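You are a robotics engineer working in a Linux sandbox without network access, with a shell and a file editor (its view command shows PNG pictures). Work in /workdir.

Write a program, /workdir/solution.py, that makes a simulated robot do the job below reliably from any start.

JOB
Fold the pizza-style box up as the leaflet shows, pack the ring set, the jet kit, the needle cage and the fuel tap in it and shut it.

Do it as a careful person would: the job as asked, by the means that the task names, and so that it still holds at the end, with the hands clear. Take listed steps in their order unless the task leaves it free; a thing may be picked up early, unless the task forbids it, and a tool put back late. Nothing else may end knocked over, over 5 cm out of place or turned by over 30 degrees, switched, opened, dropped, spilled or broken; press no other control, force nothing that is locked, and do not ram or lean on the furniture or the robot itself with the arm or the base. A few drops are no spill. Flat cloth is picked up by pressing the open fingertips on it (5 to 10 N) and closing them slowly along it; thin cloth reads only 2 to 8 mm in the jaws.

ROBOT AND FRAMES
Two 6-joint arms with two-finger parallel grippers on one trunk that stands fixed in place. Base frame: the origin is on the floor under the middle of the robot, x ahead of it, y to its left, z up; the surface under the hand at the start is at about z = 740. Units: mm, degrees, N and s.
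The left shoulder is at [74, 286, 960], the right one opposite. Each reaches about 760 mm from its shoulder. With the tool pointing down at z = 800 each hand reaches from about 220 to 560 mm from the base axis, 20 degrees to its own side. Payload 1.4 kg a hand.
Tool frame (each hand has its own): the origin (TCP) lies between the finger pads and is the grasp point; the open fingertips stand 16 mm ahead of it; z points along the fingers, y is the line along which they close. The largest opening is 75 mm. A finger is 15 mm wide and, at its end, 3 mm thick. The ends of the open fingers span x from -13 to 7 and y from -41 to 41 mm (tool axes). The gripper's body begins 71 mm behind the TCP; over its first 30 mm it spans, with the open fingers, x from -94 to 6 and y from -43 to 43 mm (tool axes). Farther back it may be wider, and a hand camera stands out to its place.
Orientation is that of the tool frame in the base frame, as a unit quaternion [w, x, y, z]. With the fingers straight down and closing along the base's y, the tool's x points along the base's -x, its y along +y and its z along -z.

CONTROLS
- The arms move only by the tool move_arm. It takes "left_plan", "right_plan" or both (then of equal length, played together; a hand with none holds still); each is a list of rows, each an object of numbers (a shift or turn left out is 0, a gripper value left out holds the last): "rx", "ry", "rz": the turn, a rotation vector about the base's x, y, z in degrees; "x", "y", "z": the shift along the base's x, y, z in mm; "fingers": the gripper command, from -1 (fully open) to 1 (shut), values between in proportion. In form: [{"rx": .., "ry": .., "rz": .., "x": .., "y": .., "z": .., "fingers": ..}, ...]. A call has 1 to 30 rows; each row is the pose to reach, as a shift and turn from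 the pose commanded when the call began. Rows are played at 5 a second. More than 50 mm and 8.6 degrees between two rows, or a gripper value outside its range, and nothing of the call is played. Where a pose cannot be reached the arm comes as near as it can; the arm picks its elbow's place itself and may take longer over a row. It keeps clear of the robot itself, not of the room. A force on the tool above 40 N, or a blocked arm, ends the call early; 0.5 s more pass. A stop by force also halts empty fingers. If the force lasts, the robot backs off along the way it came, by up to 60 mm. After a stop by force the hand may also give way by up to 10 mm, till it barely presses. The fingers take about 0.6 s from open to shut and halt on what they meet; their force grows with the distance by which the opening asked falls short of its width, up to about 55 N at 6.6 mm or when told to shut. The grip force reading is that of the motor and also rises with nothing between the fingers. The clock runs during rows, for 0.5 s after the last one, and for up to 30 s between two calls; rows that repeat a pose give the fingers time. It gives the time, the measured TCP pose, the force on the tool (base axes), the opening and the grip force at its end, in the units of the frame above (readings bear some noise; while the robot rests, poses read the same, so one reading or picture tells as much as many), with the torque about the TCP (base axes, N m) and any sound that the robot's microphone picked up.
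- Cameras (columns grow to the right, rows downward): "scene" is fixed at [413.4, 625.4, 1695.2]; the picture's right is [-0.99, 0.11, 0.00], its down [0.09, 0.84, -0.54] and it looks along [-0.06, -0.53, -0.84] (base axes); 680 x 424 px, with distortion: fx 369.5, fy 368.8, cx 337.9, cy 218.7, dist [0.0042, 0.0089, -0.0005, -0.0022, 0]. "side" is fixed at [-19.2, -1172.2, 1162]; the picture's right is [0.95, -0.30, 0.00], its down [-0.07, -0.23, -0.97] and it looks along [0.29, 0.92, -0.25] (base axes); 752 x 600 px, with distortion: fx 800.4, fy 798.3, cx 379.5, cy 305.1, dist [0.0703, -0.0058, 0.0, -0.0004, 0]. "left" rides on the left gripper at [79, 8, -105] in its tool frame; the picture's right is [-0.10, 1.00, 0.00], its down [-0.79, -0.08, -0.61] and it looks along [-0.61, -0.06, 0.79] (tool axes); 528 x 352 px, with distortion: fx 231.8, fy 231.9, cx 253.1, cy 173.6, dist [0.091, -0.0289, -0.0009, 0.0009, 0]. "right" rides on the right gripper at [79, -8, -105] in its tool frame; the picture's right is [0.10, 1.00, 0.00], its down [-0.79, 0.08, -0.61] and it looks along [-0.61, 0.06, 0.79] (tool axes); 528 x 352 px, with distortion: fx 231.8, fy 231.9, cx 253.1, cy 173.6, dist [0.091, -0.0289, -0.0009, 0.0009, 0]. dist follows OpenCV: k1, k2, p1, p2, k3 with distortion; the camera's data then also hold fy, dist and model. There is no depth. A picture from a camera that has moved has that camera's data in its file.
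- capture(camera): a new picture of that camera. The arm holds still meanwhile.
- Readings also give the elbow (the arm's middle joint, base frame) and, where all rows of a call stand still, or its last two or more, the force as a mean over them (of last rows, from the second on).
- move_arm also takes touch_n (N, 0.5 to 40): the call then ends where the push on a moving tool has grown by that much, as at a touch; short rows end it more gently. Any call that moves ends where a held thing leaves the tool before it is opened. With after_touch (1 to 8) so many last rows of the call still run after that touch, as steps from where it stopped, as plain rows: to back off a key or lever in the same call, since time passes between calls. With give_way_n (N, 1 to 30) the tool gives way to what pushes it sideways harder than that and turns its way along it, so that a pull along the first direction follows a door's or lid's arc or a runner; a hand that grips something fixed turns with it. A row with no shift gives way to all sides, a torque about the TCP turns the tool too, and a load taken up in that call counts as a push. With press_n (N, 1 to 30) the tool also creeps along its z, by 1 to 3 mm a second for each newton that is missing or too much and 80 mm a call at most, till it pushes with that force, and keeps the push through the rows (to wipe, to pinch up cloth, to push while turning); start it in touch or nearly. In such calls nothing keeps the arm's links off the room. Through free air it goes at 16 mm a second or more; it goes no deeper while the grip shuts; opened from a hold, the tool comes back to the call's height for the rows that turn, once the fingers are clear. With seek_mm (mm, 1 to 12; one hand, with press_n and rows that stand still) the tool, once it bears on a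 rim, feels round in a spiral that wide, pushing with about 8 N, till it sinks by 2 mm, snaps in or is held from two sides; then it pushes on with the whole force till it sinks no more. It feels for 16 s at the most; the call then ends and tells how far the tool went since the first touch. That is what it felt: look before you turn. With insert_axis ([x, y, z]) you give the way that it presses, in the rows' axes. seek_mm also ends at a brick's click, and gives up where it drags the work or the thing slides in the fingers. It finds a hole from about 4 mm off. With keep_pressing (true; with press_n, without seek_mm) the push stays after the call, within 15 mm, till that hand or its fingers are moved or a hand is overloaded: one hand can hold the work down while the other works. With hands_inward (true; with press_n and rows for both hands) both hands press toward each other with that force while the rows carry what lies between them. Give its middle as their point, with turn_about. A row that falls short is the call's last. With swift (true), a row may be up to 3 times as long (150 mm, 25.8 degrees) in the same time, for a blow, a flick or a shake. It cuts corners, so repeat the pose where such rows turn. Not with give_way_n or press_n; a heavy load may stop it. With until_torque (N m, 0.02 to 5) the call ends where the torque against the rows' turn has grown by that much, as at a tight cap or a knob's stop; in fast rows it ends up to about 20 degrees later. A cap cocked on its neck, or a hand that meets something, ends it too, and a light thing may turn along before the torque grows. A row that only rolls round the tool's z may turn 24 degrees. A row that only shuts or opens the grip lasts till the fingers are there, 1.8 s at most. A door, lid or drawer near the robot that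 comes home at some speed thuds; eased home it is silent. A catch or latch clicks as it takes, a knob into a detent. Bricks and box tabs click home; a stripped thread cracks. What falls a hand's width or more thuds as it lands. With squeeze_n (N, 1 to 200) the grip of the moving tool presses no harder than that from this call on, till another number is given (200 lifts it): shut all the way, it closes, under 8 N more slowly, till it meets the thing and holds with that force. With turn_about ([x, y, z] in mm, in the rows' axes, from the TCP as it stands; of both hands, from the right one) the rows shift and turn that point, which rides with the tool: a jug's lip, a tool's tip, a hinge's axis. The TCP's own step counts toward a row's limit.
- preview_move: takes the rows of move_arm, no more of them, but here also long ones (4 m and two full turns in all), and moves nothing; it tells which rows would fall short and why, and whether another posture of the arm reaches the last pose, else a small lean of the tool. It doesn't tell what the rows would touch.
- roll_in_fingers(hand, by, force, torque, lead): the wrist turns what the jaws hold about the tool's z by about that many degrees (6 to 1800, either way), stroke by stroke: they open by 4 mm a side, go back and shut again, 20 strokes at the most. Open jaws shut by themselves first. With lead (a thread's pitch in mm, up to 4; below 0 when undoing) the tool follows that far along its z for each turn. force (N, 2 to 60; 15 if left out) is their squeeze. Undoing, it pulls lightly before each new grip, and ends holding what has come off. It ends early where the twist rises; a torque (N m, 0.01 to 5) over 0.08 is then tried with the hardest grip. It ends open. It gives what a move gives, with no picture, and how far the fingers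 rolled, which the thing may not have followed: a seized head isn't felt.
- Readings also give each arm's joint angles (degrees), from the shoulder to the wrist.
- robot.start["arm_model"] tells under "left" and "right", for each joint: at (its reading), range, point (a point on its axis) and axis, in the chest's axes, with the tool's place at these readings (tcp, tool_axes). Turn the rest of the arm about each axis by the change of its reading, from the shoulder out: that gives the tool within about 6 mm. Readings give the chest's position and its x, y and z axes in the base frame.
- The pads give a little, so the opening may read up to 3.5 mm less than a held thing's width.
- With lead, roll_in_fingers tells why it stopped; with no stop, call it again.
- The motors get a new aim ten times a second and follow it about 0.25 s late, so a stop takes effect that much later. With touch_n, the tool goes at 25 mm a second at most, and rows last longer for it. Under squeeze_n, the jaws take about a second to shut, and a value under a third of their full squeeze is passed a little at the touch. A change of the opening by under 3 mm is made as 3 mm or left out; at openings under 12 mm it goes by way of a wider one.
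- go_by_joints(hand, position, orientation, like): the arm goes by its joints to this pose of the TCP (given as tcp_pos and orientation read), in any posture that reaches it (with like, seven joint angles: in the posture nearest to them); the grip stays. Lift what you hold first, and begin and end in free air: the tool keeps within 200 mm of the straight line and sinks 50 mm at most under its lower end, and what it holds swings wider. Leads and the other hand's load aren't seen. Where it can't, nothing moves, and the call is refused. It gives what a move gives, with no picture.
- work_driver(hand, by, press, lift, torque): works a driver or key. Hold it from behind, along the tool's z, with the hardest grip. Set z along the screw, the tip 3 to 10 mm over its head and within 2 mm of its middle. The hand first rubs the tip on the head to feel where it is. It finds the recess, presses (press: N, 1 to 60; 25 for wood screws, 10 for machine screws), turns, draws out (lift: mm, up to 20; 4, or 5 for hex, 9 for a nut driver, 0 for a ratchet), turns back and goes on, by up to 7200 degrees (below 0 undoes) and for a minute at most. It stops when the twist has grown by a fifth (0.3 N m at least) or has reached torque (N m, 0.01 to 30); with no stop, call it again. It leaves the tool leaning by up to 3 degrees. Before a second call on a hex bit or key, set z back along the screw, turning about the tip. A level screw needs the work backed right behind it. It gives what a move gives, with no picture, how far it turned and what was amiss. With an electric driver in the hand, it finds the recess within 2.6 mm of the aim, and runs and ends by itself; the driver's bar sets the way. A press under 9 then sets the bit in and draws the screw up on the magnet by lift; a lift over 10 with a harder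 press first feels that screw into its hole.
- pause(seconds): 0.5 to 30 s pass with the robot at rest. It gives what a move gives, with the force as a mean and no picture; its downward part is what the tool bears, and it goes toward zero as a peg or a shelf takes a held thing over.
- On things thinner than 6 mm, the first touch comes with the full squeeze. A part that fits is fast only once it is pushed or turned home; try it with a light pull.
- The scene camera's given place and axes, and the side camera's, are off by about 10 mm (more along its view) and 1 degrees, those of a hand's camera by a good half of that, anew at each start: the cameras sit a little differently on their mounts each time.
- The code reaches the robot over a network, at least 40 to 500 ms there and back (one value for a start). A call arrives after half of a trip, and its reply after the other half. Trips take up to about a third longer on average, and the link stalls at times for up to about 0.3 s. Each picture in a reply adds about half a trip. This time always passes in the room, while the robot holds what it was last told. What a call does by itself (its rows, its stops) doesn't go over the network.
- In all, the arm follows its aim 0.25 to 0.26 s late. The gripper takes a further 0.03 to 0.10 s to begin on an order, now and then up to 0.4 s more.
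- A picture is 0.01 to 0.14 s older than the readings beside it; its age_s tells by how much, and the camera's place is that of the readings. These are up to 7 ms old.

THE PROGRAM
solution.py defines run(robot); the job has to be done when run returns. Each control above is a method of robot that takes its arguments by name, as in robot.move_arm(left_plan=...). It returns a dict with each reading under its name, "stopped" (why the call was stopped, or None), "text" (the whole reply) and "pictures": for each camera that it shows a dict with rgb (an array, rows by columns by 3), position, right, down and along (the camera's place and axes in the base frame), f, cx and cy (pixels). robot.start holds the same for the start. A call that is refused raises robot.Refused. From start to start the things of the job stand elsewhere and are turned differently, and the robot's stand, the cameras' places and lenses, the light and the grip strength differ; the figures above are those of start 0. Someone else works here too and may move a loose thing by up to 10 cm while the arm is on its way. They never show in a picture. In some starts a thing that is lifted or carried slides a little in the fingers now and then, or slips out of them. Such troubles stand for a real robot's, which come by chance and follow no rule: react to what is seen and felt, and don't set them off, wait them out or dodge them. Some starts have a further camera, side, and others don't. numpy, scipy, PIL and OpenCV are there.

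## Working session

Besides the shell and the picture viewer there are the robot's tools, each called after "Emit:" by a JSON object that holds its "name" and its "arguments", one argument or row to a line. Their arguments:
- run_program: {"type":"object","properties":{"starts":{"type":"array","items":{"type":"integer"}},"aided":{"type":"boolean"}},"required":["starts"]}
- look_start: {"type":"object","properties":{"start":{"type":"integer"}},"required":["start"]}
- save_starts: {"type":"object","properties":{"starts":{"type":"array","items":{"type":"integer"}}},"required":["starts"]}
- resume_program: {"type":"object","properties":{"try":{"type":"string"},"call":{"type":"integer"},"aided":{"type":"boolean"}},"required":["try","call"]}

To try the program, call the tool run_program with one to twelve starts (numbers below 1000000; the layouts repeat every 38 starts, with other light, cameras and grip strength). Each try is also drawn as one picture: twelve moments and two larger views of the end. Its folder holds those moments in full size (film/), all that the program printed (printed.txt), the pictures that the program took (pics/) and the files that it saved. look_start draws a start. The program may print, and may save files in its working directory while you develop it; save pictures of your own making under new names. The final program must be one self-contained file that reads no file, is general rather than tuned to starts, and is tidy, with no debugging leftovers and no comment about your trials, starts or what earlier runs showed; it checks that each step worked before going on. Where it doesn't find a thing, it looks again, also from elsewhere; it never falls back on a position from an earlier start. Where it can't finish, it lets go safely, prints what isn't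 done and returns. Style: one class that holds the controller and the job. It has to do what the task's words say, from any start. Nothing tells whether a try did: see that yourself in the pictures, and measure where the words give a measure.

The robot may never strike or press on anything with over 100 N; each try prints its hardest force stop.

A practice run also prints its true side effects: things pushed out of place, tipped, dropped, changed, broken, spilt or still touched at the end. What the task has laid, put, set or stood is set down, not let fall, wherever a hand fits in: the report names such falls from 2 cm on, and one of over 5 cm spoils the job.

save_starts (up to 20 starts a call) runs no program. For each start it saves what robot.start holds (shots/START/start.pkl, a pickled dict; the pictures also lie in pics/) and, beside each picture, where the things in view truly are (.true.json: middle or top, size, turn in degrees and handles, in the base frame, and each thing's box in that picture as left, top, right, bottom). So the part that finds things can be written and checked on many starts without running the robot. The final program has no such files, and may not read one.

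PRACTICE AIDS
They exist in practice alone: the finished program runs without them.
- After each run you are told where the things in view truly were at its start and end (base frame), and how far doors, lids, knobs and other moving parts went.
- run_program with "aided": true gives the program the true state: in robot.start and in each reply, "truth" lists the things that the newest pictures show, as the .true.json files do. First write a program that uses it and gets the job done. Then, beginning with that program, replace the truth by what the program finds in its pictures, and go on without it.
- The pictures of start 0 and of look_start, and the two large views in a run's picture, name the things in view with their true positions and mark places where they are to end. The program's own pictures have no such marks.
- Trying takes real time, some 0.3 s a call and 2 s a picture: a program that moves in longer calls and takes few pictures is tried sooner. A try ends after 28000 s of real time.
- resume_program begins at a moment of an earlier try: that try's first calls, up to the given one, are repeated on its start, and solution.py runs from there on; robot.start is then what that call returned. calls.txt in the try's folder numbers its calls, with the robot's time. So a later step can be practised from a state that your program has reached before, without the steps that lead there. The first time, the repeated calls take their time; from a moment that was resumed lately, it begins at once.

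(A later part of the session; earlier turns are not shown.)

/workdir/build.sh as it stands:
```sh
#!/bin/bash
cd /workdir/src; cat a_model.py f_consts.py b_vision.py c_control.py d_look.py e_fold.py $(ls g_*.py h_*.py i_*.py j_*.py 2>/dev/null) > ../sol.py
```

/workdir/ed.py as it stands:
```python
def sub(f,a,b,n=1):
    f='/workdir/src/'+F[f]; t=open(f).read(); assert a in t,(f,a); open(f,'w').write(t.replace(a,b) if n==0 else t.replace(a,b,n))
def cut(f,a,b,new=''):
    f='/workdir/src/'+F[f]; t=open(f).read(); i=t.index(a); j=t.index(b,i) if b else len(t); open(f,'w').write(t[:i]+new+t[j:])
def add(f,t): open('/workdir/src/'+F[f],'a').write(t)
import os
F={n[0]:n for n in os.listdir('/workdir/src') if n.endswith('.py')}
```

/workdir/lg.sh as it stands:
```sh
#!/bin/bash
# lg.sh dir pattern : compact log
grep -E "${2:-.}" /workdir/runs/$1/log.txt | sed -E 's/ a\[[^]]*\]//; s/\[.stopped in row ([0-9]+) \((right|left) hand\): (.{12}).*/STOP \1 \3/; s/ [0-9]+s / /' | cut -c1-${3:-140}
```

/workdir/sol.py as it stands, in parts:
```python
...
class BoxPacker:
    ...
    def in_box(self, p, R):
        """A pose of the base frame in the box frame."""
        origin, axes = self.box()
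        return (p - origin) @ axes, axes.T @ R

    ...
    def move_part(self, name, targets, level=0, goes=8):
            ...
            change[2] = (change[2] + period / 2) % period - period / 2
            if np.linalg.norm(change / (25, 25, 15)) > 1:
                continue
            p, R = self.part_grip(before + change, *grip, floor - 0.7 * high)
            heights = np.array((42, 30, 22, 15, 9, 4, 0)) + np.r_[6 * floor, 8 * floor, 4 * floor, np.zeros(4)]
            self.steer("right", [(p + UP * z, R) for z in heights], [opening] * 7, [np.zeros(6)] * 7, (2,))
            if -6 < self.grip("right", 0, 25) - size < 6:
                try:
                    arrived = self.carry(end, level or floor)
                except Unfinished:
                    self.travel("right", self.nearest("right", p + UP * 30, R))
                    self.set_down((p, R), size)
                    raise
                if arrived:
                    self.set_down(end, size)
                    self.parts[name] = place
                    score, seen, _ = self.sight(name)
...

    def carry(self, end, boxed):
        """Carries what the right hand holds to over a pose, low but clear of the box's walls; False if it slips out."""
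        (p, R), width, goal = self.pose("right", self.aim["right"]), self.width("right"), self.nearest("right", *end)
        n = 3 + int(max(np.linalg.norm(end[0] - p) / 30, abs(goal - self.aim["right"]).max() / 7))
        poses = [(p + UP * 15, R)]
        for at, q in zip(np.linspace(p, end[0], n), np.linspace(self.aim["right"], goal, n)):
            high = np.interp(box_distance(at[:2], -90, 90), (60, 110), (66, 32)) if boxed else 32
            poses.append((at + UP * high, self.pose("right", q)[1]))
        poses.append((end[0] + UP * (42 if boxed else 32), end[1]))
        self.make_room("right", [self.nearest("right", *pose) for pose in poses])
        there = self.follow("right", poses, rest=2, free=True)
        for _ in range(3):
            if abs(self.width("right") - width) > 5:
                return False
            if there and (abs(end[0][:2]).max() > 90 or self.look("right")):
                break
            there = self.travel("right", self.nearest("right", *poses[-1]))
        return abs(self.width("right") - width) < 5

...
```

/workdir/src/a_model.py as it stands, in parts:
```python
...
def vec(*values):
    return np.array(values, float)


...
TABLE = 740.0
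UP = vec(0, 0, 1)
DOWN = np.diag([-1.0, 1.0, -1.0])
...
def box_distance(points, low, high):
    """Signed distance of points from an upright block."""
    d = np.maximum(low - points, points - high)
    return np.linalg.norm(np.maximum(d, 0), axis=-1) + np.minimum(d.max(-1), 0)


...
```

Emit:
{"name": "resume_program", "arguments": {
  "try": "079_start85",
  "call": 316,
  "aided": true
}}

```text
start 85: the program ran to its end; ended at 940 s after 130 calls; force stops 0; side effects: none; picture: runs/083_start85/film.png
truly, at the start (base frame, mm): pizza-style box middle [423.0, 249.0, 741.0], turned -7.0 degrees; ring set middle [669.0, -12.0, 749.0], turned -102.0 degrees; pizza-style box inside top [424.0, 251.0, 743.0], turned -7.0 degrees; jet kit middle [315.0, 2.0, 750.0], turned 118.0 degrees; needle cage middle [575.0, -56.0, 750.0], turned -133.0 degrees; fuel tap middle [427.0, -9.0, 750.0], turned -110.0 degrees; pizza-style box left side middle [313.0, 263.0, 741.0], turned to 0.0 degrees (shut 90.0, open 0.0); pizza-style box left front ear middle [299.0, 147.0, 741.0], turned to -0.0 degrees (shut 90.0, open 0.0); pizza-style box front wall middle [409.0, 134.0, 741.0], turned to -0.0 degrees (shut 90.0, open 0.0); pizza-style box left back ear middle [327.0, 378.0, 741.0], turned to 0.0 degrees (shut 90.0, open 0.0); pizza-style box wall top middle [406.0, 106.0, 741.0], turned to -0.0 degrees (shut 90.0, open 0.0); pizza-style box back wall middle [438.0, 365.0, 741.0], turned to -0.0 degrees (shut 90.0, open 0.0); pizza-style box inner wall middle [402.0, 79.0, 741.0], turned to 0.0 degrees (shut 90.0, open 0.0); pizza-style box right side middle [534.0, 236.0, 741.0], turned to 0.0 degrees (shut 90.0, open 0.0); pizza-style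 box right front ear middle [519.0, 119.0, 741.0], turned to -0.0 degrees (shut 90.0, open 0.0); pizza-style box right back ear middle [548.0, 351.0, 741.0], turned to 0.0 degrees (shut 90.0, open 0.0)
truly, at the end (base frame, mm): pizza-style box middle [361.0, 14.0, 741.0], turned -6.0 degrees; ring set middle [335.0, 60.0, 752.0], turned -5.0 degrees; pizza-style box inside top [361.0, 16.0, 743.0], turned -6.0 degrees; fuel tap middle [322.0, -15.0, 753.0], turned -95.0 degrees; pizza-style box left back ear middle [311.0, 107.0, 766.0], turned to 90.3 degrees (shut 90.0, open 0.0); pizza-style box back wall middle [370.0, 105.0, 766.0], turned to 90.1 degrees (shut 90.0, open 0.0); pizza-style box wall top middle [352.0, -74.0, 791.0], turned to 89.4 degrees (shut 90.0, open 0.0); pizza-style box front wall middle [352.0, -78.0, 766.0], turned to 89.4 degrees (shut 90.0, open 0.0); pizza-style box inner wall middle [352.0, -70.0, 766.0], turned to 89.7 degrees (shut 90.0, open 0.0); pizza-style box lid flap middle [353.0, -67.0, 764.0], turned to 88.2 degrees (shut 90.0, open 0.0); pizza-style box right back ear middle [429.0, 96.0, 766.0], turned to 90.0 degrees (shut 90.0, open 0.0); pizza-style box left lid wing middle [279.0, 25.0, 768.0], turned to 87.9 degrees (shut 90.0, open 0.0); pizza-style box left side middle [275.0, 23.0, 766.0], turned to 89.5 degrees (shut 90.0, open 0.0); pizza-style box lid middle [361.0, 19.0, 787.0], turned to 92.1 degrees (shut 90.0, open 0.0); leaflet middle [710.0, 329.0, 873.0], turned -85.0 degrees
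truly, parts that move: pizza-style box left side turns from 90 (shut) to 0 (open) degrees: 0 at the start, 0 to 89.5 on the way, 89.5 at the end; pizza-style box left front ear turns from 90 (shut) to 0 (open) degrees: -0 at the start, -0 to -0 on the way, -0 at the end; pizza-style box front wall turns from 90 (shut) to 0 (open) degrees: -0 at the start, -0 to 89.4 on the way, 89.4 at the end; pizza-style box left back ear turns from 90 (shut) to 0 (open) degrees: 0 at the start, 0 to 90.9 on the way, 90.3 at the end; pizza-style box wall top turns from 90 (shut) to 0 (open) degrees: -0 at the start, -0 to 89.7 on the way, 89.4 at the end; pizza-style box back wall turns from 90 (shut) to 0 (open) degrees: -0 at the start, -0 to 90.6 on the way, 90.1 at the end; pizza-style box inner wall turns from 90 (shut) to 0 (open) degrees: 0 at the start, 0 to 89.7 on the way, 89.7 at the end; pizza-style box right side turns from 90 (shut) to 0 (open) degrees: 0 at the start, 0 to 89.4 on the way, 89.4 at the end
```

```bash
cd /workdir; ./lg.sh 083_start85 . 130 | head -22;  ./lg.sh 083_start85 "lower|END|FAIL|MARK|choose (ring|jet|nee|fuel)" 130
```

```text
start 19:16:59
FROM 079_start85/lift_lid 709.4 709.2
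choose ring set 3 -2.0 (294, 49, 13) 54 75 [7. -263. 23.]
317 travel r:[295 -11 108] e[2 -6 4] F[-13 -9 -1] w75/0 D10 | BW=32
sight ring set 0.8361648833118391 [697.1 -19.4 75.5] 6
319 move_part r:[305 3 47] e[-1 1 -1] F[2 1 2] w75/0 D18 |
320 move_part r:[310 3 26] e[2 1 7] F[-8 -3 4] w75/0 D16 |
322 carry r:[5 -263 55] e[-2 0 0] F[3 3 -4] w52/25 D5 | ring[355 -244 780 -80 5]
323 set_down r:[6 -264 50] e[-2 0 0] F[1 -2 4] w52/26 D3 | ring[356 -244 775 -81 5]
324 set_down r:[12 -261 26] e[3 2 6] F[0 0 7] w52/25 D11 | ring[363 -241 751 -80 3]
326 set_down r:[19 -260 109] e[7 1 8] F[-1 1 -4] w64/0 D2 | ring[363 -241 749 -81 0]
sight ring set 0.5471855279764409 [370.8 -250.2 10. ] 0
choose ring set 9 11.1 (270, 10, 0) 54 75 [-30. 38. 22.]
328 travel r:[26 -257 76] e[3 2 -1] F[-2 -2 1] w75/0 D8 |
sight ring set 1.0023377224886698 [367.1 -249.3 8.5] 0
330 move_part r:[18 -258 48] e[-2 1 -1] F[0 1 3] w75/0 D7 |
331 move_part r:[21 -259 21] e[0 0 1] F[0 2 4] w75/0 D10 |
333 carry r:[-34 40 61] e[-4 2 -3] F[1 1 2] w52/25 D11 | ring[331 63 788 -5 1]
334 look r 0.74 d [-1. -1. 0.] boxerr [12. -6. -1.] |
335 set_down r:[-30 37 58] e[0 -1 0] F[0 1 3] w52/25 D13 | ring[336 61 784 -6 1]
336 set_down r:[-30 38 25] e[0 0 5] F[1 0 5] w52/25 D19 | ring[336 61 752 -5 0]
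338 set_down r:[-27 40 99] e[4 1 2] F[0 0 -4] w64/0 D15 |
choose ring set 3 -2.0 (294, 49, 13) 54 75 [7. -263. 23.]
choose ring set 9 11.1 (270, 10, 0) 54 75 [-30. 38. 22.]
choose jet kit 8 9.1 (0, 40, 0) 42 75 [21. -260. 18.]
choose jet kit 7 6.8 2 45 71 36 90 -29
choose jet kit 9 2.4 (0, 30, 0) 42 75 [21. -260. 19.]
choose jet kit 2 8.7 (0, 10, 0) 42 75 [37. 31. 22.]
choose jet kit 34 12.0 10 23 99 60 89 -1
choose jet kit 32 12.0 -8 12 113 57 89 -1
choose jet kit 26 10.8 -40 3 124 55 89 24
choose jet kit 40 10.7 -10 32 84 55 89 -1
choose jet kit 28 9.3 9 51 55 56 89 -1
choose jet kit 42 10.7 22 35 80 57 89 -1
choose jet kit 33 12.0 33 19 104 59 89 -1
choose jet kit 23 12.0 42 5 121 56 89 -1
choose jet kit 35 10.7 44 42 69 61 89 -1
choose jet kit 2 6.8 (0, 20, 0) 42 75 [37. 30. 22.]
choose needle cage 2 0.9 (0, 20, 0) 40 75 [37. -39. 22.]
choose needle cage 25 9.3 3 42 70 49 89 -1
choose needle cage 32 12.0 -8 12 113 57 89 -1
choose needle cage 10 10.1 (0, 10, 0) 40 75 [37. -38. 22.]
choose fuel tap 4 7.1 (0, 30, 0) 46 75 [-33. -36. 22.]
choose fuel tap 30 9.3 10 47 63 53 89 -1
choose fuel tap 2 4.1 (0, 40, 0) 46 75 [-33. -37. 21.]
MARK pack_parts call 425 19:22:00 [361. 16. -6.] LS=89 RS=89 LFE=90 RFE=90 LBE=90 RBE=90 FW=89 WT=90 IW=90 BW=32 LID=4 LW=88 RW=86
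430 lower_lid r:[1 -107 47] e[1 2 1] F[-4 -2 3] w0/38 D7 |
431 lower_lid l:[0 72 125] e[0 2 4] F[1 1 -2] w0/41 D9 | BW=90 LID=24
432 lower_lid l:[-1 74 74] e[-1 3 4] F[-6 3 3] w75/0 D9 | LID=64
433 lower_lid r:[1 -114 77] e[1 3 0] F[-5 -3 2] w0/38 D4 |
MARK shut call 444 19:23:11 [361. 14. -6.] LS=90 RS=89 LFE=90 RFE=90 LBE=90 RBE=91 FW=89 WT=89 IW=90 BW=90 LID=92 LW=88 RW=88 FL=8
MARK retire call 446 19:23:16 [361. 14. -6.] LS=90 RS=89 LFE=90 RFE=90 LBE=90 RBE=90 FW=89 WT=89 IW=90 BW=90 LID=92 LW=88 RW=88 FL
END ok
```

```bash
cd /workdir; ./lg.sh 083_start85 . 140 | awk '/choose jet kit 8/{p=1} p' | grep -v "^choose jet kit [0-9]* [0-9.]* -\?[0-9]" | head -62
```

```text
choose jet kit 8 9.1 (0, 40, 0) 42 75 [21. -260. 18.]
340 travel r:[326 -293 93] e[1 -9 -2] F[-13 -2 1] w74/0 D7 |
sight jet kit 0.6771311507840048 [660.7 -311.7 -1.5] 6
342 travel r:[261 -289 127] e[1 2 1] F[10 1 0] w74/0 D10 |
sight jet kit 0.746852970795569 [646.4 -318.5 -1.5] 0
choose find the jet kit 1 0.7 646 -318 -2
choose jet kit 9 2.4 (0, 30, 0) 42 75 [21. -260. 19.]
344 travel r:[299 -296 85] e[-4 -1 -4] F[2 0 2] w74/0 D13 |
sight jet kit 0.8530280028720895 [650. -317.5 0. ] 0
346 move_part r:[305 -293 48] e[-2 1 -1] F[-1 1 2] w74/0 D16 |
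347 move_part r:[308 -295 22] e[0 0 3] F[1 0 3] w74/0 D20 |
349 carry r:[20 -261 50] e[-2 -1 -1] F[5 -1 -3] w41/21 D6 | jet [368 -243 770 9 7] need[345 -220 750 -176 0]
350 set_down r:[24 -261 50] e[2 0 4] F[-3 -1 7] w41/21 D11 | jet [373 -242 770 10 6] need[347 -219 752 -176 6]
351 set_down r:[55 -250 41] e[36 10 26] F[1 -3 14] w41/22 D52 | jet [405 -235 762 10 23] need[362 -216 758 -175 23]
353 set_down r:[46 -250 109] e[4 1 6] F[0 0 -3] w52/0 D5 | jet [407 -231 760 14 21] need[352 -217 750 -174 0]
sight jet kit 0.6038912215592769 [414. -242. 24.5] 0
choose jet kit 2 8.7 (0, 10, 0) 42 75 [37. 31. 22.]
355 travel r:[23 -260 78] e[0 0 1] F[-7 -1 0] w75/0 D6 |
sight jet kit 0.6322008862629247 [410.9 -242.2 18.5] 0
357 travel r:[25 -257 146] e[-2 1 1] F[-8 -2 -1] w75/0 D4 |
sight jet kit 0.6553038249391991 [409.9 -240.2 11.5] 0
359 travel r:[-12 -356 145] e[0 -2 0] F[7 1 0] w75/0 D4 |
sight jet kit 0.43476276199862535 [409.3 -246.2 90. ] 0
361 travel r:[-79 -451 146] e[2 1 1] F[6 -2 0] w75/0 D1 |
sight jet kit 0 None 0
363 travel r:[129 -371 143] e[2 2 0] F[-9 1 0] w75/0 D8 |
sight jet kit 0.30529928365179737 [412.8 -245. 17. ] 0
365 travel r:[224 -207 141] e[0 6 5] F[9 3 1] w75/0 D7 |
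sight jet kit 0 None 0
367 travel r:[90 -149 142] e[-2 1 -1] F[8 4 0] w75/0 D9 |
sight jet kit 0 None 0
369 travel r:[-48 -157 147] e[-3 -1 2] F[4 3 -1] w75/0 D5 |
sight jet kit 0.6484411907384677 [414.1 -243.2 27. ] 0
371 travel r:[-123 -174 145] e[1 2 0] F[4 4 0] w75/0 D1 |
sight jet kit 0.5377057886351567 [414. -245.5 24.5] 0
373 travel r:[8 -7 143] e[-2 -1 0] F[-7 -9 -1] w75/0 D6 |
sight jet kit 0 None 0
choose find the jet kit 3 0.7 410 -240 12
choose jet kit 2 6.8 (0, 20, 0) 42 75 [37. 30. 22.]
375 travel r:[58 -246 80] e[-3 -1 -4] F[2 1 2] w75/0 D4 |
sight jet kit 0.7091175150396185 [410.8 -239.8 17. ] 0
377 move_part r:[59 -245 50] e[-2 1 0] F[0 1 3] w75/0 D8 |
378 move_part r:[64 -245 20] e[0 1 1] F[1 1 4] w75/0 D11 |
380 carry r:[32 29 60] e[-5 -1 -4] F[-2 -3 1] w42/26 D9 | jet [397 48 798 82 22]
381 look r 0.72 d [0. -1. -0.] boxerr [11. -5. -1.] |
382 set_down r:[36 30 55] e[-1 0 0] F[0 1 2] w42/25 D15 | jet [401 50 794 81 21]
383 set_down r:[36 31 25] e[-2 1 4] F[-2 -1 4] w42/25 D18 | jet [402 50 763 82 21]
385 set_down r:[37 34 98] e[1 4 3] F[0 0 -2] w52/0 D15 | jet [401 47 753 82 0]
sight jet kit 0.8509734814822724 [411.7 45.5 81.5] 0
choose needle cage 2 0.9 (0, 20, 0) 40 75 [37. -39. 22.]
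387 travel r:[250 -269 81] e[0 -5 -2] F[-2 -1 2] w75/0 D13 |
sight needle cage 0 None 0
choose needle cage 25 9.3 3 42 70 49 89 -1
389 travel r:[207 -270 143] e[1 1 7] F[7 2 0] w75/0 D7 |
sight needle cage 0 None 0
choose needle cage 32 12.0 -8 12 113 57 89 -1
391 travel r:[-13 -356 146] e[-3 0 1] F[6 1 -1] w75/0 D5 |
sight needle cage 0.934519205980923 [353.1 -224.2 6. ] 0
choose find the needle cage 1 0.9 353 -224 6
choose needle cage 10 10.1 (0, 10, 0) 40 75 [37. -38. 22.]
393 travel r:[3 -236 78] e[-2 1 1] F[1 -1 4] w75/0 D8 |
sight needle cage 1.0074249104436486 [356. -224.8 3. ] 0
```

```bash
cd /workdir; python3 - <<'E'
from ed import *
sub('i','arrived = self.carry(end, level or floor)','arrived = self.carry(name, end, level or floor)')
sub('i','def carry(self, end, boxed):','def carry(self, name, end, boxed):')
sub('i','low but clear of the box\'s walls; False','low but clear of the other parts and the walls; False')
sub('i','''        poses = [(p + UP * 15, R)]
''','''        others = [self.in_box(vec(*place[:2], TABLE), DOWN)[0][:2] for other, place in self.parts.items() if other != name]
        poses = [(p + UP * 15, R)]
''')
sub('i','''            high = np.interp(box_distance(at[:2], -90, 90), (60, 110), (66, 32)) if boxed else 32
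''','''            high = np.interp(cdist([at[:2]], np.reshape(others, (-1, 2))).min(initial=999), (65, 110), (47, 32))
            if boxed:
                high = max(high, np.interp(box_distance(at[:2], -90, 90), (60, 110), (66, 32)))
''')
E
./build.sh; sed -n 1,42p src/a_model.py; echo ......; sed -n 141,230p src/a_model.py
```

```text
"""Folds a pizza-style box from its flat blank, packs four small parts in it and shuts it.

Lengths are in mm, angles in degrees, forces in N. The box frame has its origin on the table under
the middle of the box's floor, X to the box's right, Y toward its lid and Z up.
"""
import re
from functools import partial
from itertools import product

import cv2
import numpy as np
from scipy.spatial.distance import cdist
from scipy.spatial.transform import Rotation


def vec(*values):
    return np.array(values, float)


def unit(v):
    return v / np.linalg.norm(v, axis=-1, keepdims=True)


def sin(a):
    return np.sin(np.radians(a))


def cos(a):
    return np.cos(np.radians(a))


def atan(y, x):
    return np.degrees(np.arctan2(y, x))


def rx(a):
    return np.array([[1, 0, 0], [0, cos(a), -sin(a)], [0, sin(a), cos(a)]])


def ry(a):
    return np.array([[cos(a), 0, sin(a)], [0, 1, 0], [-sin(a), 0, cos(a)]])

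......

def box_distance(points, low, high):
    """Signed distance of points from an upright block."""
    d = np.maximum(low - points, points - high)
    return np.linalg.norm(np.maximum(d, 0), axis=-1) + np.minimum(d.max(-1), 0)


def body_gap(hand, q, width):
    """The room between a hand and the robot's trunk and shoulders."""
    (p, R, _, _), (centres, radii) = forward(hand, q), balls(hand, q)
    points, sizes = np.vstack([hand_points(width)[:48] @ R.T + p, centres]), np.r_[[14] * 48, radii - 2]
    return (box_distance(points[:, None], BODY[:, 0], BODY[:, 1]).min(1) - sizes).min()


def hand_distance(points, width):
    """About how far points in the tool frame lie from the hand's surface."""
    x, y, z = points[:, 0], abs(points[:, 1]) - width / 2, points[:, 2]
    least, thick = (np.interp(-z, -FINGER[:, 0], FINGER[:, i]) for i in (1, 2))
    thick = thick - np.maximum(thick - 8, 0) * np.clip((6 - x) / (6 - least), 0, 1)
    fingers = np.max([x - 6, (least - x) * 0.7, -y, y - thick, z - TIP, -71 - z], 0)
    return np.minimum(fingers, box_distance(points[:, None], HOUSING[:, 0], HOUSING[:, 1]).min(1))


# ---------------------------------------------------------------- the blank

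def mirrored(outline):
    return [(-x, y) for x, y in outline[::-1]]


def symmetric(half):
    return half + mirrored(half)


CARD = 3.0
WALL = [(86.5, -88.3), (136, -88.3), (136, 88.3), (86.5, 88.3)]
FRONT_EAR = [(89.3, -88.3), (89.3, -146.7), (123, -146.7), (133.5, -128), (133.5, -88.3)]
BACK_EAR = [(89.3, 88.3), (133.5, 88.3), (133.5, 124), (123, 143), (89.3, 143)]
WING = [(81.5, 144), (91, 146.7), (100, 153), (110, 166), (122.5, 188), (122.5, 288.5), (81.5, 305)]
SLOT = [(29, -86.8), (66, -86.8), (66, -82.6), (29, -82.6)]
SLOTS = SLOT, mirrored(SLOT)
# name: the panel that it hangs on, the middle and the axis of its crease, its outline when flat
PANELS = {
    "floor": (None, (0, 0), (1, 0), symmetric([(86.5, -91.6), (86.5, 91.6)])),
    "left side": ("floor", (-86.5, 0), (0, 1), mirrored(WALL)),
    "right side": ("floor", (86.5, 0), (0, -1), WALL),
    "left front ear": ("left side", (-111.4, -88.3), (-1, 0), mirrored(FRONT_EAR)),
    "right front ear": ("right side", (111.4, -88.3), (-1, 0), FRONT_EAR),
    "left back ear": ("left side", (-111.4, 88.3), (1, 0), mirrored(BACK_EAR)),
    "right back ear": ("right side", (111.4, 88.3), (1, 0), BACK_EAR),
    "front wall": ("floor", (0, -91.6), (-1, 0), symmetric([(88, -140.6), (88, -91.6)])),
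    "wall top": ("front wall", (0, -140.6), (-1, 0), symmetric([(84, -147.4), (84, -140.6)])),
    "inner wall": ("wall top", (0, -147.4), (-1, 0),
                   symmetric([(30.5, -193), (32, -195.8), (63, -195.8), (64.5, -193), (81, -193), (84, -147.4)])),
    "back wall": ("floor", (0, 91.6), (1, 0), symmetric([(88, 91.6), (88, 140.5)])),
    "lid": ("back wall", (0, 140.5), (1, 0), symmetric([(81.5, 140.5), (81.5, 311.5)])),
    "left lid wing": ("lid", (-81.5, 238), (0, 1), mirrored(WING)),
    "right lid wing": ("lid", (81.5, 238), (0, -1), WING),
    "lid flap": ("lid", (0, 311.5), (1, 0), symmetric([(78.5, 311.5), (66, 352.5)])),
}
NAMES = list(PANELS)
CREASES = NAMES[1:]
OUTLINES = [np.array(panel[3], float) for panel in PANELS.values()]
LOW = np.array([(*outline.min(0), 0) for outline in OUTLINES])
HIGH = np.array([(*outline.max(0), CARD) for outline in OUTLINES])


def frames(angles):
    """Each panel's axes and shift in the box frame, for these angles of the creases."""
    axes, shifts = [np.eye(3)], [np.zeros(3)]
    for name, R in zip(CREASES, turn([vec(*PANELS[name][2], 0) * angles.get(name, 0) for name in CREASES])):
        c, i = vec(*PANELS[name][1], CARD / 2), NAMES.index(PANELS[name][0])
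        axes.append(axes[i] @ R)
        shifts.append(shifts[i] + axes[i] @ (c - R @ c))
    return np.array(axes), np.array(shifts)


def crease(name, angles):
    """A crease's middle, its axis, the way that its panel lies when flat and the way that it rises."""
    parent, middle, axis, _ = PANELS[name]
    R, shift = (part[NAMES.index(parent)] for part in frames(angles))
    along, up = R @ vec(*axis, 0), R[:, 2]
    return R @ vec(*middle, CARD / 2) + shift, along, np.cross(up, along), up


def lineage(name):
    return [name] + lineage(PANELS[name][0]) if name in CREASES else []


CARRIED_BY = np.array([[c in lineage(name) for c in CREASES] for name in NAMES])
```

```bash
cd /workdir; sed -n 11,224p src/d_look.py
```

```text
    def panels(self):
        """The panels' axes and shifts in the base frame."""
        (origin, axes), (Rs, shifts) = self.box(), frames(self.angles())
        return axes @ Rs, origin + shifts @ axes.T

    def hidden(self, name, pic):
        """Where the hands and the arms stand in a picture."""
        R, c, _ = self.camera(name)
        mask = own_hand_mask(pic, self.mount[name], self.width(name))
        for hand in (h for h in HANDS if h != name):
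            p, tool, places, _ = self.arm(hand)
            points = hand_points(self.width(hand)) @ tool.T + p
            cube = np.array(list(product((-45, 45), repeat=3)))
            for lump in (points[:48], points[48:], *(np.vstack([a + cube, b + cube]) for a, b in zip(places[1:4], places[2:5]))):
                lump = lump[((lump - c) @ R)[:, 2] > 15]
                if len(lump) > 2:
                    cv2.fillConvexPoly(mask, cv2.convexHull(project(pic, lump, R, c).clip(-3000, 3000).astype(np.int32)), 1)
        return cv2.dilate(mask, np.ones((3, 3), np.uint8)).astype(np.float32)

    def match_edges(self, hand, pic, layers, span):
        """Seeks each edge that should show within span pixels of its place.

        Against the table it shows by its colour; elsewhere as a step of light, a groove or the dashes of cut flutes."""
        (R, c, _), (axes, shifts), (warmth, light, mask, _) = self.camera(hand), self.panels(), layers
        Rs, ts = axes[EDGE_PANEL], shifts[EDGE_PANEL]
        way = np.einsum("nij,nj->ni", Rs[:, :, :2], EDGE_WAY)
        outward, points = np.cross(way, Rs[:, :, 2]), np.einsum("nij,nj->ni", Rs, np.insert(EDGE_AT, 2, CARD / 2, 1)) + ts
        u, depth = project(pic, points, R, c), (points - c) @ R
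        due = (depth[:, 2] > 20) & (np.hypot(depth[:, 0], depth[:, 1]) < 1.5 * depth[:, 2]) & within(u, (3, vec(*mask.shape[::-1]) - 4))
        due = np.flatnonzero(due & (sample(mask, u[:, None])[:, 0] < 0.5))
        if not len(due):
            return due, points[due], u[due], u[due], due, 0
        Rs, way, outward, points, u, panel, kind = (a[due] for a in (Rs, way, outward, points, u, EDGE_PANEL, EDGE_KIND))
        from_above, cut_shows = ((c - points) * Rs[:, :, 2]).sum(1) > 0, (((c - points) * outward).sum(1) > 0) & (kind != GROOVE)
        near = Rs[:, :, 2] * (from_above[:, None] - 0.5) * CARD
        along = project(pic, points + way, R, c) - u + 1e-9
        normal = unit(along)[:, ::-1] * (-1, 1)
        scale, thick = (((project(pic, points + step, R, c) - u) * normal).sum(1) for step in (outward, near))
        normal, thick, scale = normal * np.sign(scale)[:, None], abs(thick), abs(scale)
        far = np.where(cut_shows[:, None], -near, near)
        hits, shares = cast(axes, shifts, c, np.vstack([points + near + outward * (cut_shows - 0.5 - 1.5 * (kind == GROOVE))[:, None],
                                                        points + far + outward * np.maximum(2.5, 2 / np.maximum(scale, 0.1))[:, None]]))
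        ground = c + (points - c) * ((TABLE - c[2]) / np.minimum(points[:, 2:] - c[2], -1))
        alone, bent, raised = hits[len(u):] < 0, np.r_[0, self.state[24:]][panel], points[:, 2] > TABLE + 8
        dashed = (kind == CUT) & cut_shows & (thick > 0.7) & raised & (abs(EDGE_WAY[due, 1]) > 0.5)
        rim = (kind != GROOVE) & alone & (scale >= 0.2) & (ground[:, :2] > self.table + 5).all(1)
        step = raised & ~alone & ~dashed & ((kind == CUT) | (panel == NAMES.index("wall top")))
        step = np.where(kind == GROOVE, from_above & (bent > 35) & (bent < 100), step) & (scale >= 0.2)
        groove = (kind == GROOVE) & from_above & (bent <= 35) & (scale > 0.3) & (span <= 8)
        u = project(pic, points + far, R, c)
        at, values = np.arange(-span, span + 0.1, 0.5), np.zeros((len(u), 4 * span + 1))
        pixels = u[:, None] + normal[:, None] * at[:, None]

        def strip(image, these, aside, steps):
            """An image's values so far aside of these edges' trial places and so many mm along them."""
            line = (pixels + (normal * np.reshape(aside, (-1, 1)))[:, None])[these]
            return sample(image, line[:, :, None] + along[these, None, None] * np.reshape(steps, (-1, 1)))

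        if rim.any():
            drop = (strip(warmth, rim, -1, (-2, 0, 2)) - strip(warmth, rim, 1, (-2, 0, 2))).mean(2)
            values[rim] = np.minimum(np.where(cut_shows[rim, None], drop[..., 1], drop[..., 0]) / 12, 6)
        if step.any():
            values[step] = abs((strip(light, step, -1, (-3, -1, 1, 3)) - strip(light, step, 1, (-3, -1, 1, 3))).mean(2)) / 0.11
        if groove.any():
            sides, middle = (np.mean([strip(light, groove, s * np.maximum(3 * scale, 2), (-4, -2, 0, 2, 4)) for s in ss], (0, 3)) for ss in ((-1, 1), (-0.3, 0, 0.3)))
            values[groove] = (sides - middle) / 0.025
        if dashed.any():
            inner, middle, outer = (strip(light, dashed, s * (0.8 * thick + 1) - thick, range(-6, 7)) for s in (-1, 0, 1))
            values[dashed] += (np.clip(np.minimum(inner, outer) - middle, 0, 1).mean(2) + abs(middle[..., 2:] - middle[..., :-2]).mean(2)) / 0.135
        offset, height = peaks(values * (sample(mask, pixels) < 0.5), at, span)
        trust = np.select([rim | dashed, step, groove], [1, 0.5, 0.3]) * ((1 - shares[:len(u)]) * np.linalg.norm(points - c, axis=1) < 0.8)
        trust /= np.maximum((np.maximum(1 - cdist(u, u) / 4, 0) * (abs(normal @ normal.T) > 0.9)) @ (trust > 0), 1)
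        keep, local = (trust > 0) & (height > 1), np.c_[EDGE_AT[due], CARD * (from_above != cut_shows)]
        return panel[keep], local[keep], (u + normal * offset[:, None])[keep], normal[keep], trust[keep], trust.sum()

    def misfit(self, hand, pic, layers):
        """At how many places of a picture the table shows where the box should, or card where the table should."""
        (R, c, _), (_, _, mask, tones) = self.camera(hand), layers
        points = c + np.insert(grid((-1.1, -0.75), (1.15, 0.62), 0.03).reshape(-1, 2), 2, 1, 1) @ R.T
        u, ground = project(pic, points, R, c), c + (points - c) * ((TABLE - c[2]) / np.minimum(points[:, 2:] - c[2], -0.01))
        shown = within(u, (1, vec(*mask.shape[::-1]) - 2)) & (sample(mask, u[:, None])[:, 0] < 0.5)
        tones, card = sample(tones, u[shown, None])[:, 0], cast(*self.panels(), c, points[shown])[0] >= 0
        bare = within(ground[shown, :2], (self.table + 15, (self.leaflet[:, 0].min(initial=900) + 60, 500)))
        return np.where(card, within(tones, SHADED_BLUE), within(tones, BROWN) & bare).sum()

    def layers(self, hand, pic):
        """A picture's warmth (once blind to shade on the table, once to shade on the card), its light, where the hands hide it, its hues."""
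        (r, g, b), (_, tones, hidden, *_) = np.moveaxis(cv2.GaussianBlur(pic["rgb"].astype(np.float32), (0, 0), 0.6), -1, 0), self.view(hand, pic)
        return np.dstack([1.3 * r - b, 0.82 * r - 1.5 * b]), np.log(r + g + 10), hidden, tones

    def fit(self, hand, pic, layers, spans=(18, 11, 7, 4, 3)):
        """Fits the box's model to a picture, which corrects the box's pose, its angles and the camera's errors.

        Gives how many edge points fit and how many should show."""
        before, prior = self.state.copy(), np.linalg.inv(self.cov)
        for span in spans:
            panel, local, found, normal, trust, due = self.match_edges(hand, pic, layers, span)
            for _ in range(2):
                (R, c, errors), (axes, shifts), (origin, box) = self.camera(hand), self.panels(), self.box()
                points = np.einsum("nij,nj->ni", axes[panel], local) + shifts[panel]
                u = project(pic, points, R, c)
                miss = ((u - found) * normal).sum(1)
                slope = np.stack([((project(pic, points + e / 10, R, c) - u) * normal).sum(1) * 10 for e in np.eye(3)], 1)
                moment = np.radians(np.cross(points, slope))

                def effect(axis, pivot):
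                    return slope @ axis if pivot is None else moment @ axis - np.radians(slope @ np.cross(axis, pivot))

                J = np.zeros((len(miss), len(before)))
                J[:, ERRORS[hand]] = -np.array([effect(*error) for error in errors]).T
                J[:, BOX] = np.c_[slope, np.array([effect(axis, origin) for axis in (box[:, 0], box[:, 1], UP)]).T]
                for i, (_, middle, axis, _) in enumerate(list(PANELS.values())[1:]):
                    J[:, 24 + i] = CARRIED_BY[panel, i] * effect(axes[i + 1] @ (*axis, 0), axes[i + 1] @ (*middle, CARD / 2) + shifts[i + 1])
                weight = trust / (1 + (miss * 5 / span) ** 2) / max(1.2, span / 3) ** 2
                information = J.T @ (J * weight[:, None]) + prior
                self.state = self.state - np.linalg.solve(information, J.T @ (weight * miss) + prior @ (self.state - before))
                self.state[24:] = np.clip(self.state[24:], -3, 125)
        self.cov = np.linalg.inv((information + information.T) / 2)
        return trust @ np.exp(-(miss / 2) ** 2), due

    def locate(self, hand, pic, guesses=()):
        """Fits a picture, also from other guesses at some angles and at the box's place; gives the share of edges that fit, or 0 if too few do."""
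        layers, first, cov = self.layers(hand, pic), self.state, self.cov
        loose = cov + np.diag(np.r_[144, 144, 0, 0, 0, 6, np.zeros(len(first) - 6)])

        def attempt(start, spread, spans, cost):
            self.state, self.cov = start, spread
            good, due = self.fit(hand, pic, layers, spans)
            strain = np.log1p(((self.state - first) ** 2 / (np.diag(cov) + 0.2))[np.r_[PLACE, 24:len(first)]] / 2).sum()
            return good - 0.4 * due - 0.3 * self.misfit(hand, pic, layers) - cost - strain, (self.state, self.cov, good / (due + 5))

        def guessed(guess, shift):
            start, scale, named = first.copy(), np.ones(len(first)), [ANGLE[name] for name in guess]
            start[:2] += shift
            start[named], scale[named] = list(guess.values()), np.minimum(5 / np.sqrt(np.diag(cov)[named]), 1)
            return attempt(start, loose * np.outer(scale, scale), (26, 13, 6), 0)

        tries = [attempt(first, cov, (18, 11, 7, 4, 3), 0)]
        for enough, starts in ((0.7 + bool(guesses), [(guess, 0) for guess in ({}, *guesses)]),
                               (0.55, [({}, 24 * vec(cos(a), sin(a))) for a in range(0, 360, 60)]),
                               (0.4, [({}, 50 * vec(cos(a), sin(a))) for a in range(0, 360, 36)])):
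            if self.choose(tries, "see the box")[2] < enough:
                rough = sorted((guessed(*start) for start in starts), key=lambda pair: -pair[0])
                tries += [attempt(state, loose, (7, 4, 3), 2) for _, (state, *_) in rough[:2]]
        state, spread, share = self.choose(tries, "see the box")
        jumped = np.linalg.norm((state - first)[:2]) > 12 + 4 * np.sqrt(cov[0, 0] + cov[1, 1])
        seen = share > (0.7 if jumped else self.enough[hand])
        self.state, self.cov = (state, spread) if seen else (first, cov)
        self.fitted = share
        return share * seen

    def look(self, hand, guesses=()):
        """Looks at the box; if it doesn't show about where it should, seeks it from high over the table and gives False.

        If it then turns out not to have moved, the view was a poor one, and this hand's next look need not fit as well."""
        place, seen = self.state[:2].copy(), self.locate(hand, self.capture(hand), guesses) > 0
        if not seen:
            self.search(guesses)
        self.enough[hand] = 0.3 if not seen and np.linalg.norm(self.state[:2] - place) < 25 else 0.43
        return seen

    def search(self, guesses=()):
        """Lets go of the box and seeks it from one stance after the other."""
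        self.let_go()
        for stance in STANCES:
            for hand in HANDS:
                self.travel(hand, stance_joints(hand, stance), alone=True)
            if self.regain({hand: self.capture(hand) for hand in HANDS}, guesses):
                return
        raise Unfinished("find the box")

    def regain(self, pics, guesses):
        """Fits pictures from afar, at the box's last place and where its outline shows; keeps the better fit if it is good."""
        self.doubt(list(ANGLE.values()), [3 * (angle > 10 and not (self.locked and name in FRONT + SIDES)) for name, angle in self.angles().items()])
        last, tries = (self.state, self.cov), []
        for seek in (False, True):
            self.state, self.cov = (part.copy() for part in last)
            if not seek or self.find_box([self.view(*item) for item in pics.items()], range(-48, 49, 4), 160):
                tries.append((sum([self.locate(*item, guesses) for item in pics.items()]), (self.state, self.cov)))
        share, fitted = max(tries, key=lambda pair: pair[0])
        self.state, self.cov = fitted if share > 0.6 else last
        return share > 0.6

    def gauge(self, hand, shares):
        """Measures how far a panel has risen, from a second viewpoint too if the first tells little."""
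        guesses = [{name: a * share for name, share in shares.items()} for a in range(0, 100, 13)]
        named = [ANGLE[name] for name in shares]
        if self.look(hand, guesses) and self.cov[np.ix_(named, named)].sum() > 5 and self.state[named].sum() < 45:
            (p, R), out, obstacles = self.pose(hand), crease(next(iter(shares)), {})[2], [self.obstacles()]
            for aside in (85, 60, -110):
                score, path = self.rate(hand, [(p + out * aside + UP * 25, R)], OPEN, obstacles)
                if score > 3:
                    self.travel(hand, path[0])
                    self.doubt(named, 5)
                    return self.look(hand, guesses)

    def approach(self, hand, p, R, width, later=()):
        """Brings a hand to a pose and looks; False if the box turns out to lie elsewhere."""
        self.travel(hand, self.nearest(hand, p, R), width, later=later)
        return self.look(hand) and np.linalg.norm(self.pose(hand)[0] - p) < 30

    def view(self, hand, pic):
        """A picture's hues less those of the table, where the hands hide it, and its camera."""
        tones, hidden = hues(cv2.GaussianBlur(pic["rgb"], (0, 0), 0.7)), self.hidden(hand, pic)
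        table = (tones[..., 0] < -0.15) & (tones[..., 2] > 4) & (hidden < 0.5)
        if table.sum() > 15000 or hand not in self.blue:
            self.blue[hand] = np.median(tones[table], 0)
        return pic, tones - self.blue[hand], hidden, *self.camera(hand)[:2]

    def find_box(self, views, turns, reach):
        """Seeks the box's outline on the table, at these turns from its last place and within reach of it."""
        step, start, best = 5, self.state[PLACE], (400, None)
        places, shifts = grid((-300, -900), (1100, 900), step), grid((-reach, -reach), (reach, reach), step)
        tops = [top_view(view, places, TABLE) for view in views]
```

```bash
cd /workdir; sed -n '125,190p;233,346p' src/e_fold.py
```

```text
    def ear_grip(self, name, flip, wall, a, lean=0):
        """The pose that holds an ear by its faces, for this angle of its wall and of the ear."""
        middle, axis, out, up = crease(name, {PANELS[name][0]: wall})
        closing = flip * unit((up * cos(a) - out * sin(a)) * (1, 1, 0))
        return (middle + (out * cos(a) + up * sin(a)) * 38 + axis * np.sign(axis[2]) * 24,
                np.c_[np.cross(UP, closing), closing, -UP] @ ry(lean))

    def ear_ways(self, hand, name, ends):
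        """The ways to turn an ear to one of these angles while the other hand holds the box."""
        wall, strokes = PANELS[name][0], []
        slope, start = self.angles()[wall], self.angles()[name]
        for end in ends:
            picks = np.linspace(start, min(end, 168), 7)
            obstacles = [self.obstacles({name: a, wall: 88}, [name, wall]) for a in picks]
            for flip, lean in product((-1, 1), (-24, -12, 0, 12, 24)):
                score, path = self.rate(hand, [self.ear_grip(name, flip, slope if a == start else 87, a, lean) for a in picks], 3, obstacles)
                if score > 0 and abs(np.diff(path, axis=0)).max() < 60:
                    cost = min(abs(path[0] - self.aim[hand]).max(), 60) / 20 + abs(lean) / 6 + (ends[0] - end) / 6
                    strokes.append((score - cost, path, (flip, lean, end, path)))
        return self.teams(hand, strokes, obstacles[-1:], SIDES * self.locked)

    def turn_ear(self, name, low, high, goes=5):
        """Grips an ear and turns it in well past its place, till it stays between two angles."""
        hand, wall, full = "right" if "front" in name else "left", PANELS[name][0], np.interp(low, (70, 86), (141, 176))
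        for go in range(goes + 1):
            slope, start = self.angles()[wall], self.angles()[name]
            if low <= start <= high:
                return
            if go == goes:
                raise Unfinished(f"turn in the {name}")
            full += 6 * (low - 15 < start < low)
            ends = (full, 130) if start < 55 else (full,) if start < low else (low - 22,)
            hold, (flip, lean, end, path) = self.within_reach(partial(self.ear_ways, hand, name, ends), f"reach the {name}")
            if not hold():
                continue
            p, R = self.ear_grip(name, flip, slope, start, lean)
            if not self.approach(hand, p + UP * 34, R, 34, path):
                continue
            slope, start = self.angles()[wall], self.angles()[name]
            p, R = self.ear_grip(name, flip, slope, start, lean)
            self.follow(hand, [(p + UP * z, R) for z in (26, 16, 7, 0)], free=True)
            self.grip(hand, 0, 30)
            angles = [*np.linspace(start, end, 2 + int(abs(end - start) / 8))[1:], end]
            self.follow(hand, [self.ear_grip(name, flip, 88, a, lean) for a in angles])
            rest = 0.55 * end if end > start else low + 6
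            self.follow(hand, [self.ear_grip(name, flip, 89, a, lean) for a in np.linspace(end, rest, 2 + int(abs(end - rest) / 8))[1:]])
            p, R = self.pose(hand)
            self.follow(hand, [(p + UP * z, R) for z in (0, 0, 0, 15, 35, 55)], [0, 26], np.zeros(6), free=True, squeeze_n=200)
            self.doubt(PLACE, (3, 3, 1))
            self.expect(name, min(rest - 4, 88), 8)
            if not self.locked:
                self.expect(wall, slope, 5)
            self.look(hand, [{name: a} for a in range(0, 110, 13)])

    def take_wall(self, hand, name, grip, tilt=0):
        """Comes down over a raised wall's edge and grips it."""
        def pose():
            a = self.angles()[name]
            return self.edge_grip(name, *grip, a + tilt / 3, np.clip(a - 90, -10, 0) + tilt)

        if not self.approach(hand, pose()[0] + UP * 35, pose()[1], 34):
            return False
        p, R = pose()
        self.follow(hand, [(p - R[:, 2] * z, R) for z in (26, 16, 7, 0)], free=True)
        return self.grip(hand, 0, 30) > 1.2

    def straddle(self, name, flip, lean, along, start, end, tilt, style):
        """The poses, openings and angles by which one finger folds a panel while the other stands on the card inside its crease."""
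        middle, axis, out, up = crease(name, self.angles())
        strip, length, _ = STRADDLE[name]

        def edge(a, reach=length):
            b = 0.2 * a
            return vec(strip * cos(b) + reach * cos(a) + 1.5 * sin(a), strip * sin(b) + reach * sin(a) - 1.5 * cos(a) - 1.5)

        inner, first = (style[0], style[1]) if edge(start)[1] < 8 else (52, 0)
        inner = min(inner, OPEN - 5.5 - edge(start)[0])
        steps, inner = [(first, min(OPEN, inner + edge(start)[0] + (5.5 if first else OPEN)), inner, start)], inner - 3
        overlap, reach = min(22, (edge(start) + (inner, 0)) @ (-sin(first), cos(first))), None
        for a in np.linspace(start, end, 2 + int((end - start) / (6 if first else 8))):
            at = edge(a, reach or length) + (inner, 0)
            phi = atan(at[1], at[0])
            if a > tilt + 92 and start < 50:
                break
            if reach is None:
                phi = min(phi - np.degrees(np.arcsin(min(1, overlap / np.linalg.norm(at)))), first + a - start) if a < 90 else tilt
                if phi > tilt + 2 and start < 32:
                    break
                phi = min(phi, tilt, first + a - start)
                if a > phi + 90:
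                    reach = length - at @ (-sin(phi), cos(phi)) / sin(a - phi)
                    at = edge(a, reach) + (inner, 0)
            steps.append((phi, at @ (cos(phi), sin(phi)), inner, a))
        poses = []
        for phi, width, inner, _ in steps:
            closing, pointing = -flip * (out * cos(phi) + up * sin(phi)), out * sin(phi) - up * cos(phi)
            R = np.c_[np.cross(closing, pointing), closing, pointing] @ ry(lean)
            tip = fingertip(R, -up, width, flip) * (1, 0, 1) + (0, flip * width / 2, 0)
            poses.append((middle + axis * along - out * inner + up * (CARD / 2 + 3 * max(0, sin(phi))) - R @ tip, R))
        return poses, [step[1] for step in steps], [step[-1] for step in steps]

    def straddle_ways(self, name, shares, start, end, style):
        """The ways to fold a panel from one angle to another; shares tells how the angle is split among creases."""
        options, obstacles, moved = [], {}, [n for n in NAMES if name in lineage(n)]
        for hand, flip, lean, along in product(HANDS, (-1, 1), (-20, -10, 0, 10, 20, 35), STRADDLE[name][2]):
            for tilt in (40, 33, 26):
                poses, widths, angles = self.straddle(name, flip, lean, along, start, end, tilt, style)
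                poses, widths, angles = ([row[0], row[len(row) // 2], row[-1]] for row in (poses, widths, angles))
                for a in (a for a in angles if a not in obstacles):
                    obstacles[a] = self.obstacles({n: a * share for n, share in shares.items()}, moved)
                score, path = self.rate(hand, poses, widths, [obstacles[a] for a in angles], PRESS)
                if score > 0:
                    cost = abs(lean) / 6 + abs(along) / 100 + min(abs(path[0] - self.aim[hand]).max(), 40) / 10
                    options.append((min(score, 8) + tilt / 3 - cost, (hand, flip, lean, along, tilt)))
                    break
        return options

    def fold_flat(self, name, goal, station, goes=12):
        """Folds a panel that hangs on a flat one, in as many goes as it takes till it stays at the goal angle."""
        shares = {name: 0.2, "inner wall": 0.8} if name == "wall top" else {name: 1}
        end = (goal + 9 * len(shares)) / 0.6
        for go in range(goes + 1):
            start, style = sum(self.angles()[n] for n in shares), STYLES[go % len(STYLES)]
            if start > goal - 4:
                return
            if go == goes:
                raise Unfinished(f"fold the {name}")
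            if max(self.angles()[side] for side in SIDES) > 55 and (start < 55 or name not in SIDES or self.state[0] < 345):
                self.slide(station, 2.5)
            ways = partial(self.straddle_ways, name, shares, start, end, style)
            hand, flip, lean, along, tilt = self.within_reach(ways, f"reach the {name}")
            self.let_go()
            poses, widths, _ = self.straddle(name, flip, lean, along, start, end, tilt, style)
            p, R = poses[0]
            if np.linalg.norm(self.pose(hand)[0] - p - UP * 20) > 55 or start < 12 or np.linalg.norm(turn_of(self.pose(hand)[1] @ R.T)) > 8:
                if not self.approach(hand, p + UP * (16 + 40 * sin(start)), R, widths[0], [self.solve(hand, *poses[-1])[0]]):
                    continue
            start = sum(self.angles()[n] for n in shares)
            poses, widths, angles = self.straddle(name, flip, lean, along, start, end, tilt, style)
            tip, flat = fingertip(R, -UP) * (1, 0, 1), start < 12
            down, loads = self.lead_in(hand, *self.landing(poses[0], tip + (0, flip * (widths[0] / 7 if flat else 30), 0), 16, 16))
            press = [np.r_[-UP * PRESS, tip + (0, flip * w / 2, 0)] for w in widths[1:]]
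            if start < 50:
                inward = np.r_[-crease(name, {})[2] * style[2] * flat, 0, 0, 0]
                self.follow(hand, down + [poses[1]] * 2, [widths[0]] * len(down) + [widths[1] - 2], loads + [loads[-1] + inward], rest=0)
                first = [np.r_[-UP * PRESS, tip + (0, flip * widths[1] * y, 0)] + inward for y in (style[3] if flat else (0.45, 0.45))]
                self.follow(hand, [poses[1]] * len(first) + poses[2:], 0, first + [load + inward for load in press[1:]], rest=0, squeeze_n=16)
            else:
                self.follow(hand, down + poses[1:2] + poses[1:], [OPEN] * len(down) + [w - 2 for w in widths[1:2] * 2 + widths[1:]],
                            loads + press[:1] + press, rest=2)
            rest = max(start, 0.6 * angles[-1] - 9 * len(shares))
            p, R = self.straddle(name, flip, lean, along, rest, max(end, rest + 10), tilt, style)[0][0]
            self.ease_off(hand, flip, tip, (p + UP * (16 + 40 * sin(rest)), R))
            self.doubt(PLACE, (5, 5, 1.5))
            for n, share in shares.items():
                self.expect(n, rest * share, 4 + 8 * share)
            self.gauge(hand, shares)
            self.note("GO", name, "style", style, "lean", lean, "from", round(start), "to", round(sum(self.angles()[n] for n in shares)))

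    def ease_off(self, hand, flip, tip, goal):
        """Lets a folded panel spring back while one finger still holds the card down, and then lifts the hand."""
        for _ in range(4):
            (p, R), width = self.pose(hand), self.width(hand)
            opening = np.linspace(width, OPEN, 2 + int(max(0, OPEN - width) / 11))
            back = [(p + R @ (0, flip * (width - w) / 2, 0), R) for w in (*opening, OPEN)]
            press = [np.r_[-UP * 8, tip + (0, flip * w / 2, 0)] for w in (*opening, OPEN)]
            lifted = back[-1][0] + UP * 20, back[-1][1]
            if self.follow(hand, back + [lifted] + self.line(lifted, goal, 40), [width + 1, width + 4, *opening[1:] + 3],
                           press + [np.zeros(6)], free=True, squeeze_n=200):
                return
        raise Unfinished("take the hand off the box")

    def lead_in(self, hand, poses, loads):
        """Puts the way from where the hand is before these poses and loads."""
        here, (p, R) = self.pose(hand, self.aim[hand]), poses[0]
        if here[0][2] - p[2] < 12:
            return poses, loads
        lead = [(vec(*p[:2], here[0][2] - 5), R)]
        lead += self.line(lead[0], (p + UP * 6, R), 16)
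        return lead + poses, [np.zeros(6)] * len(lead) + loads
```

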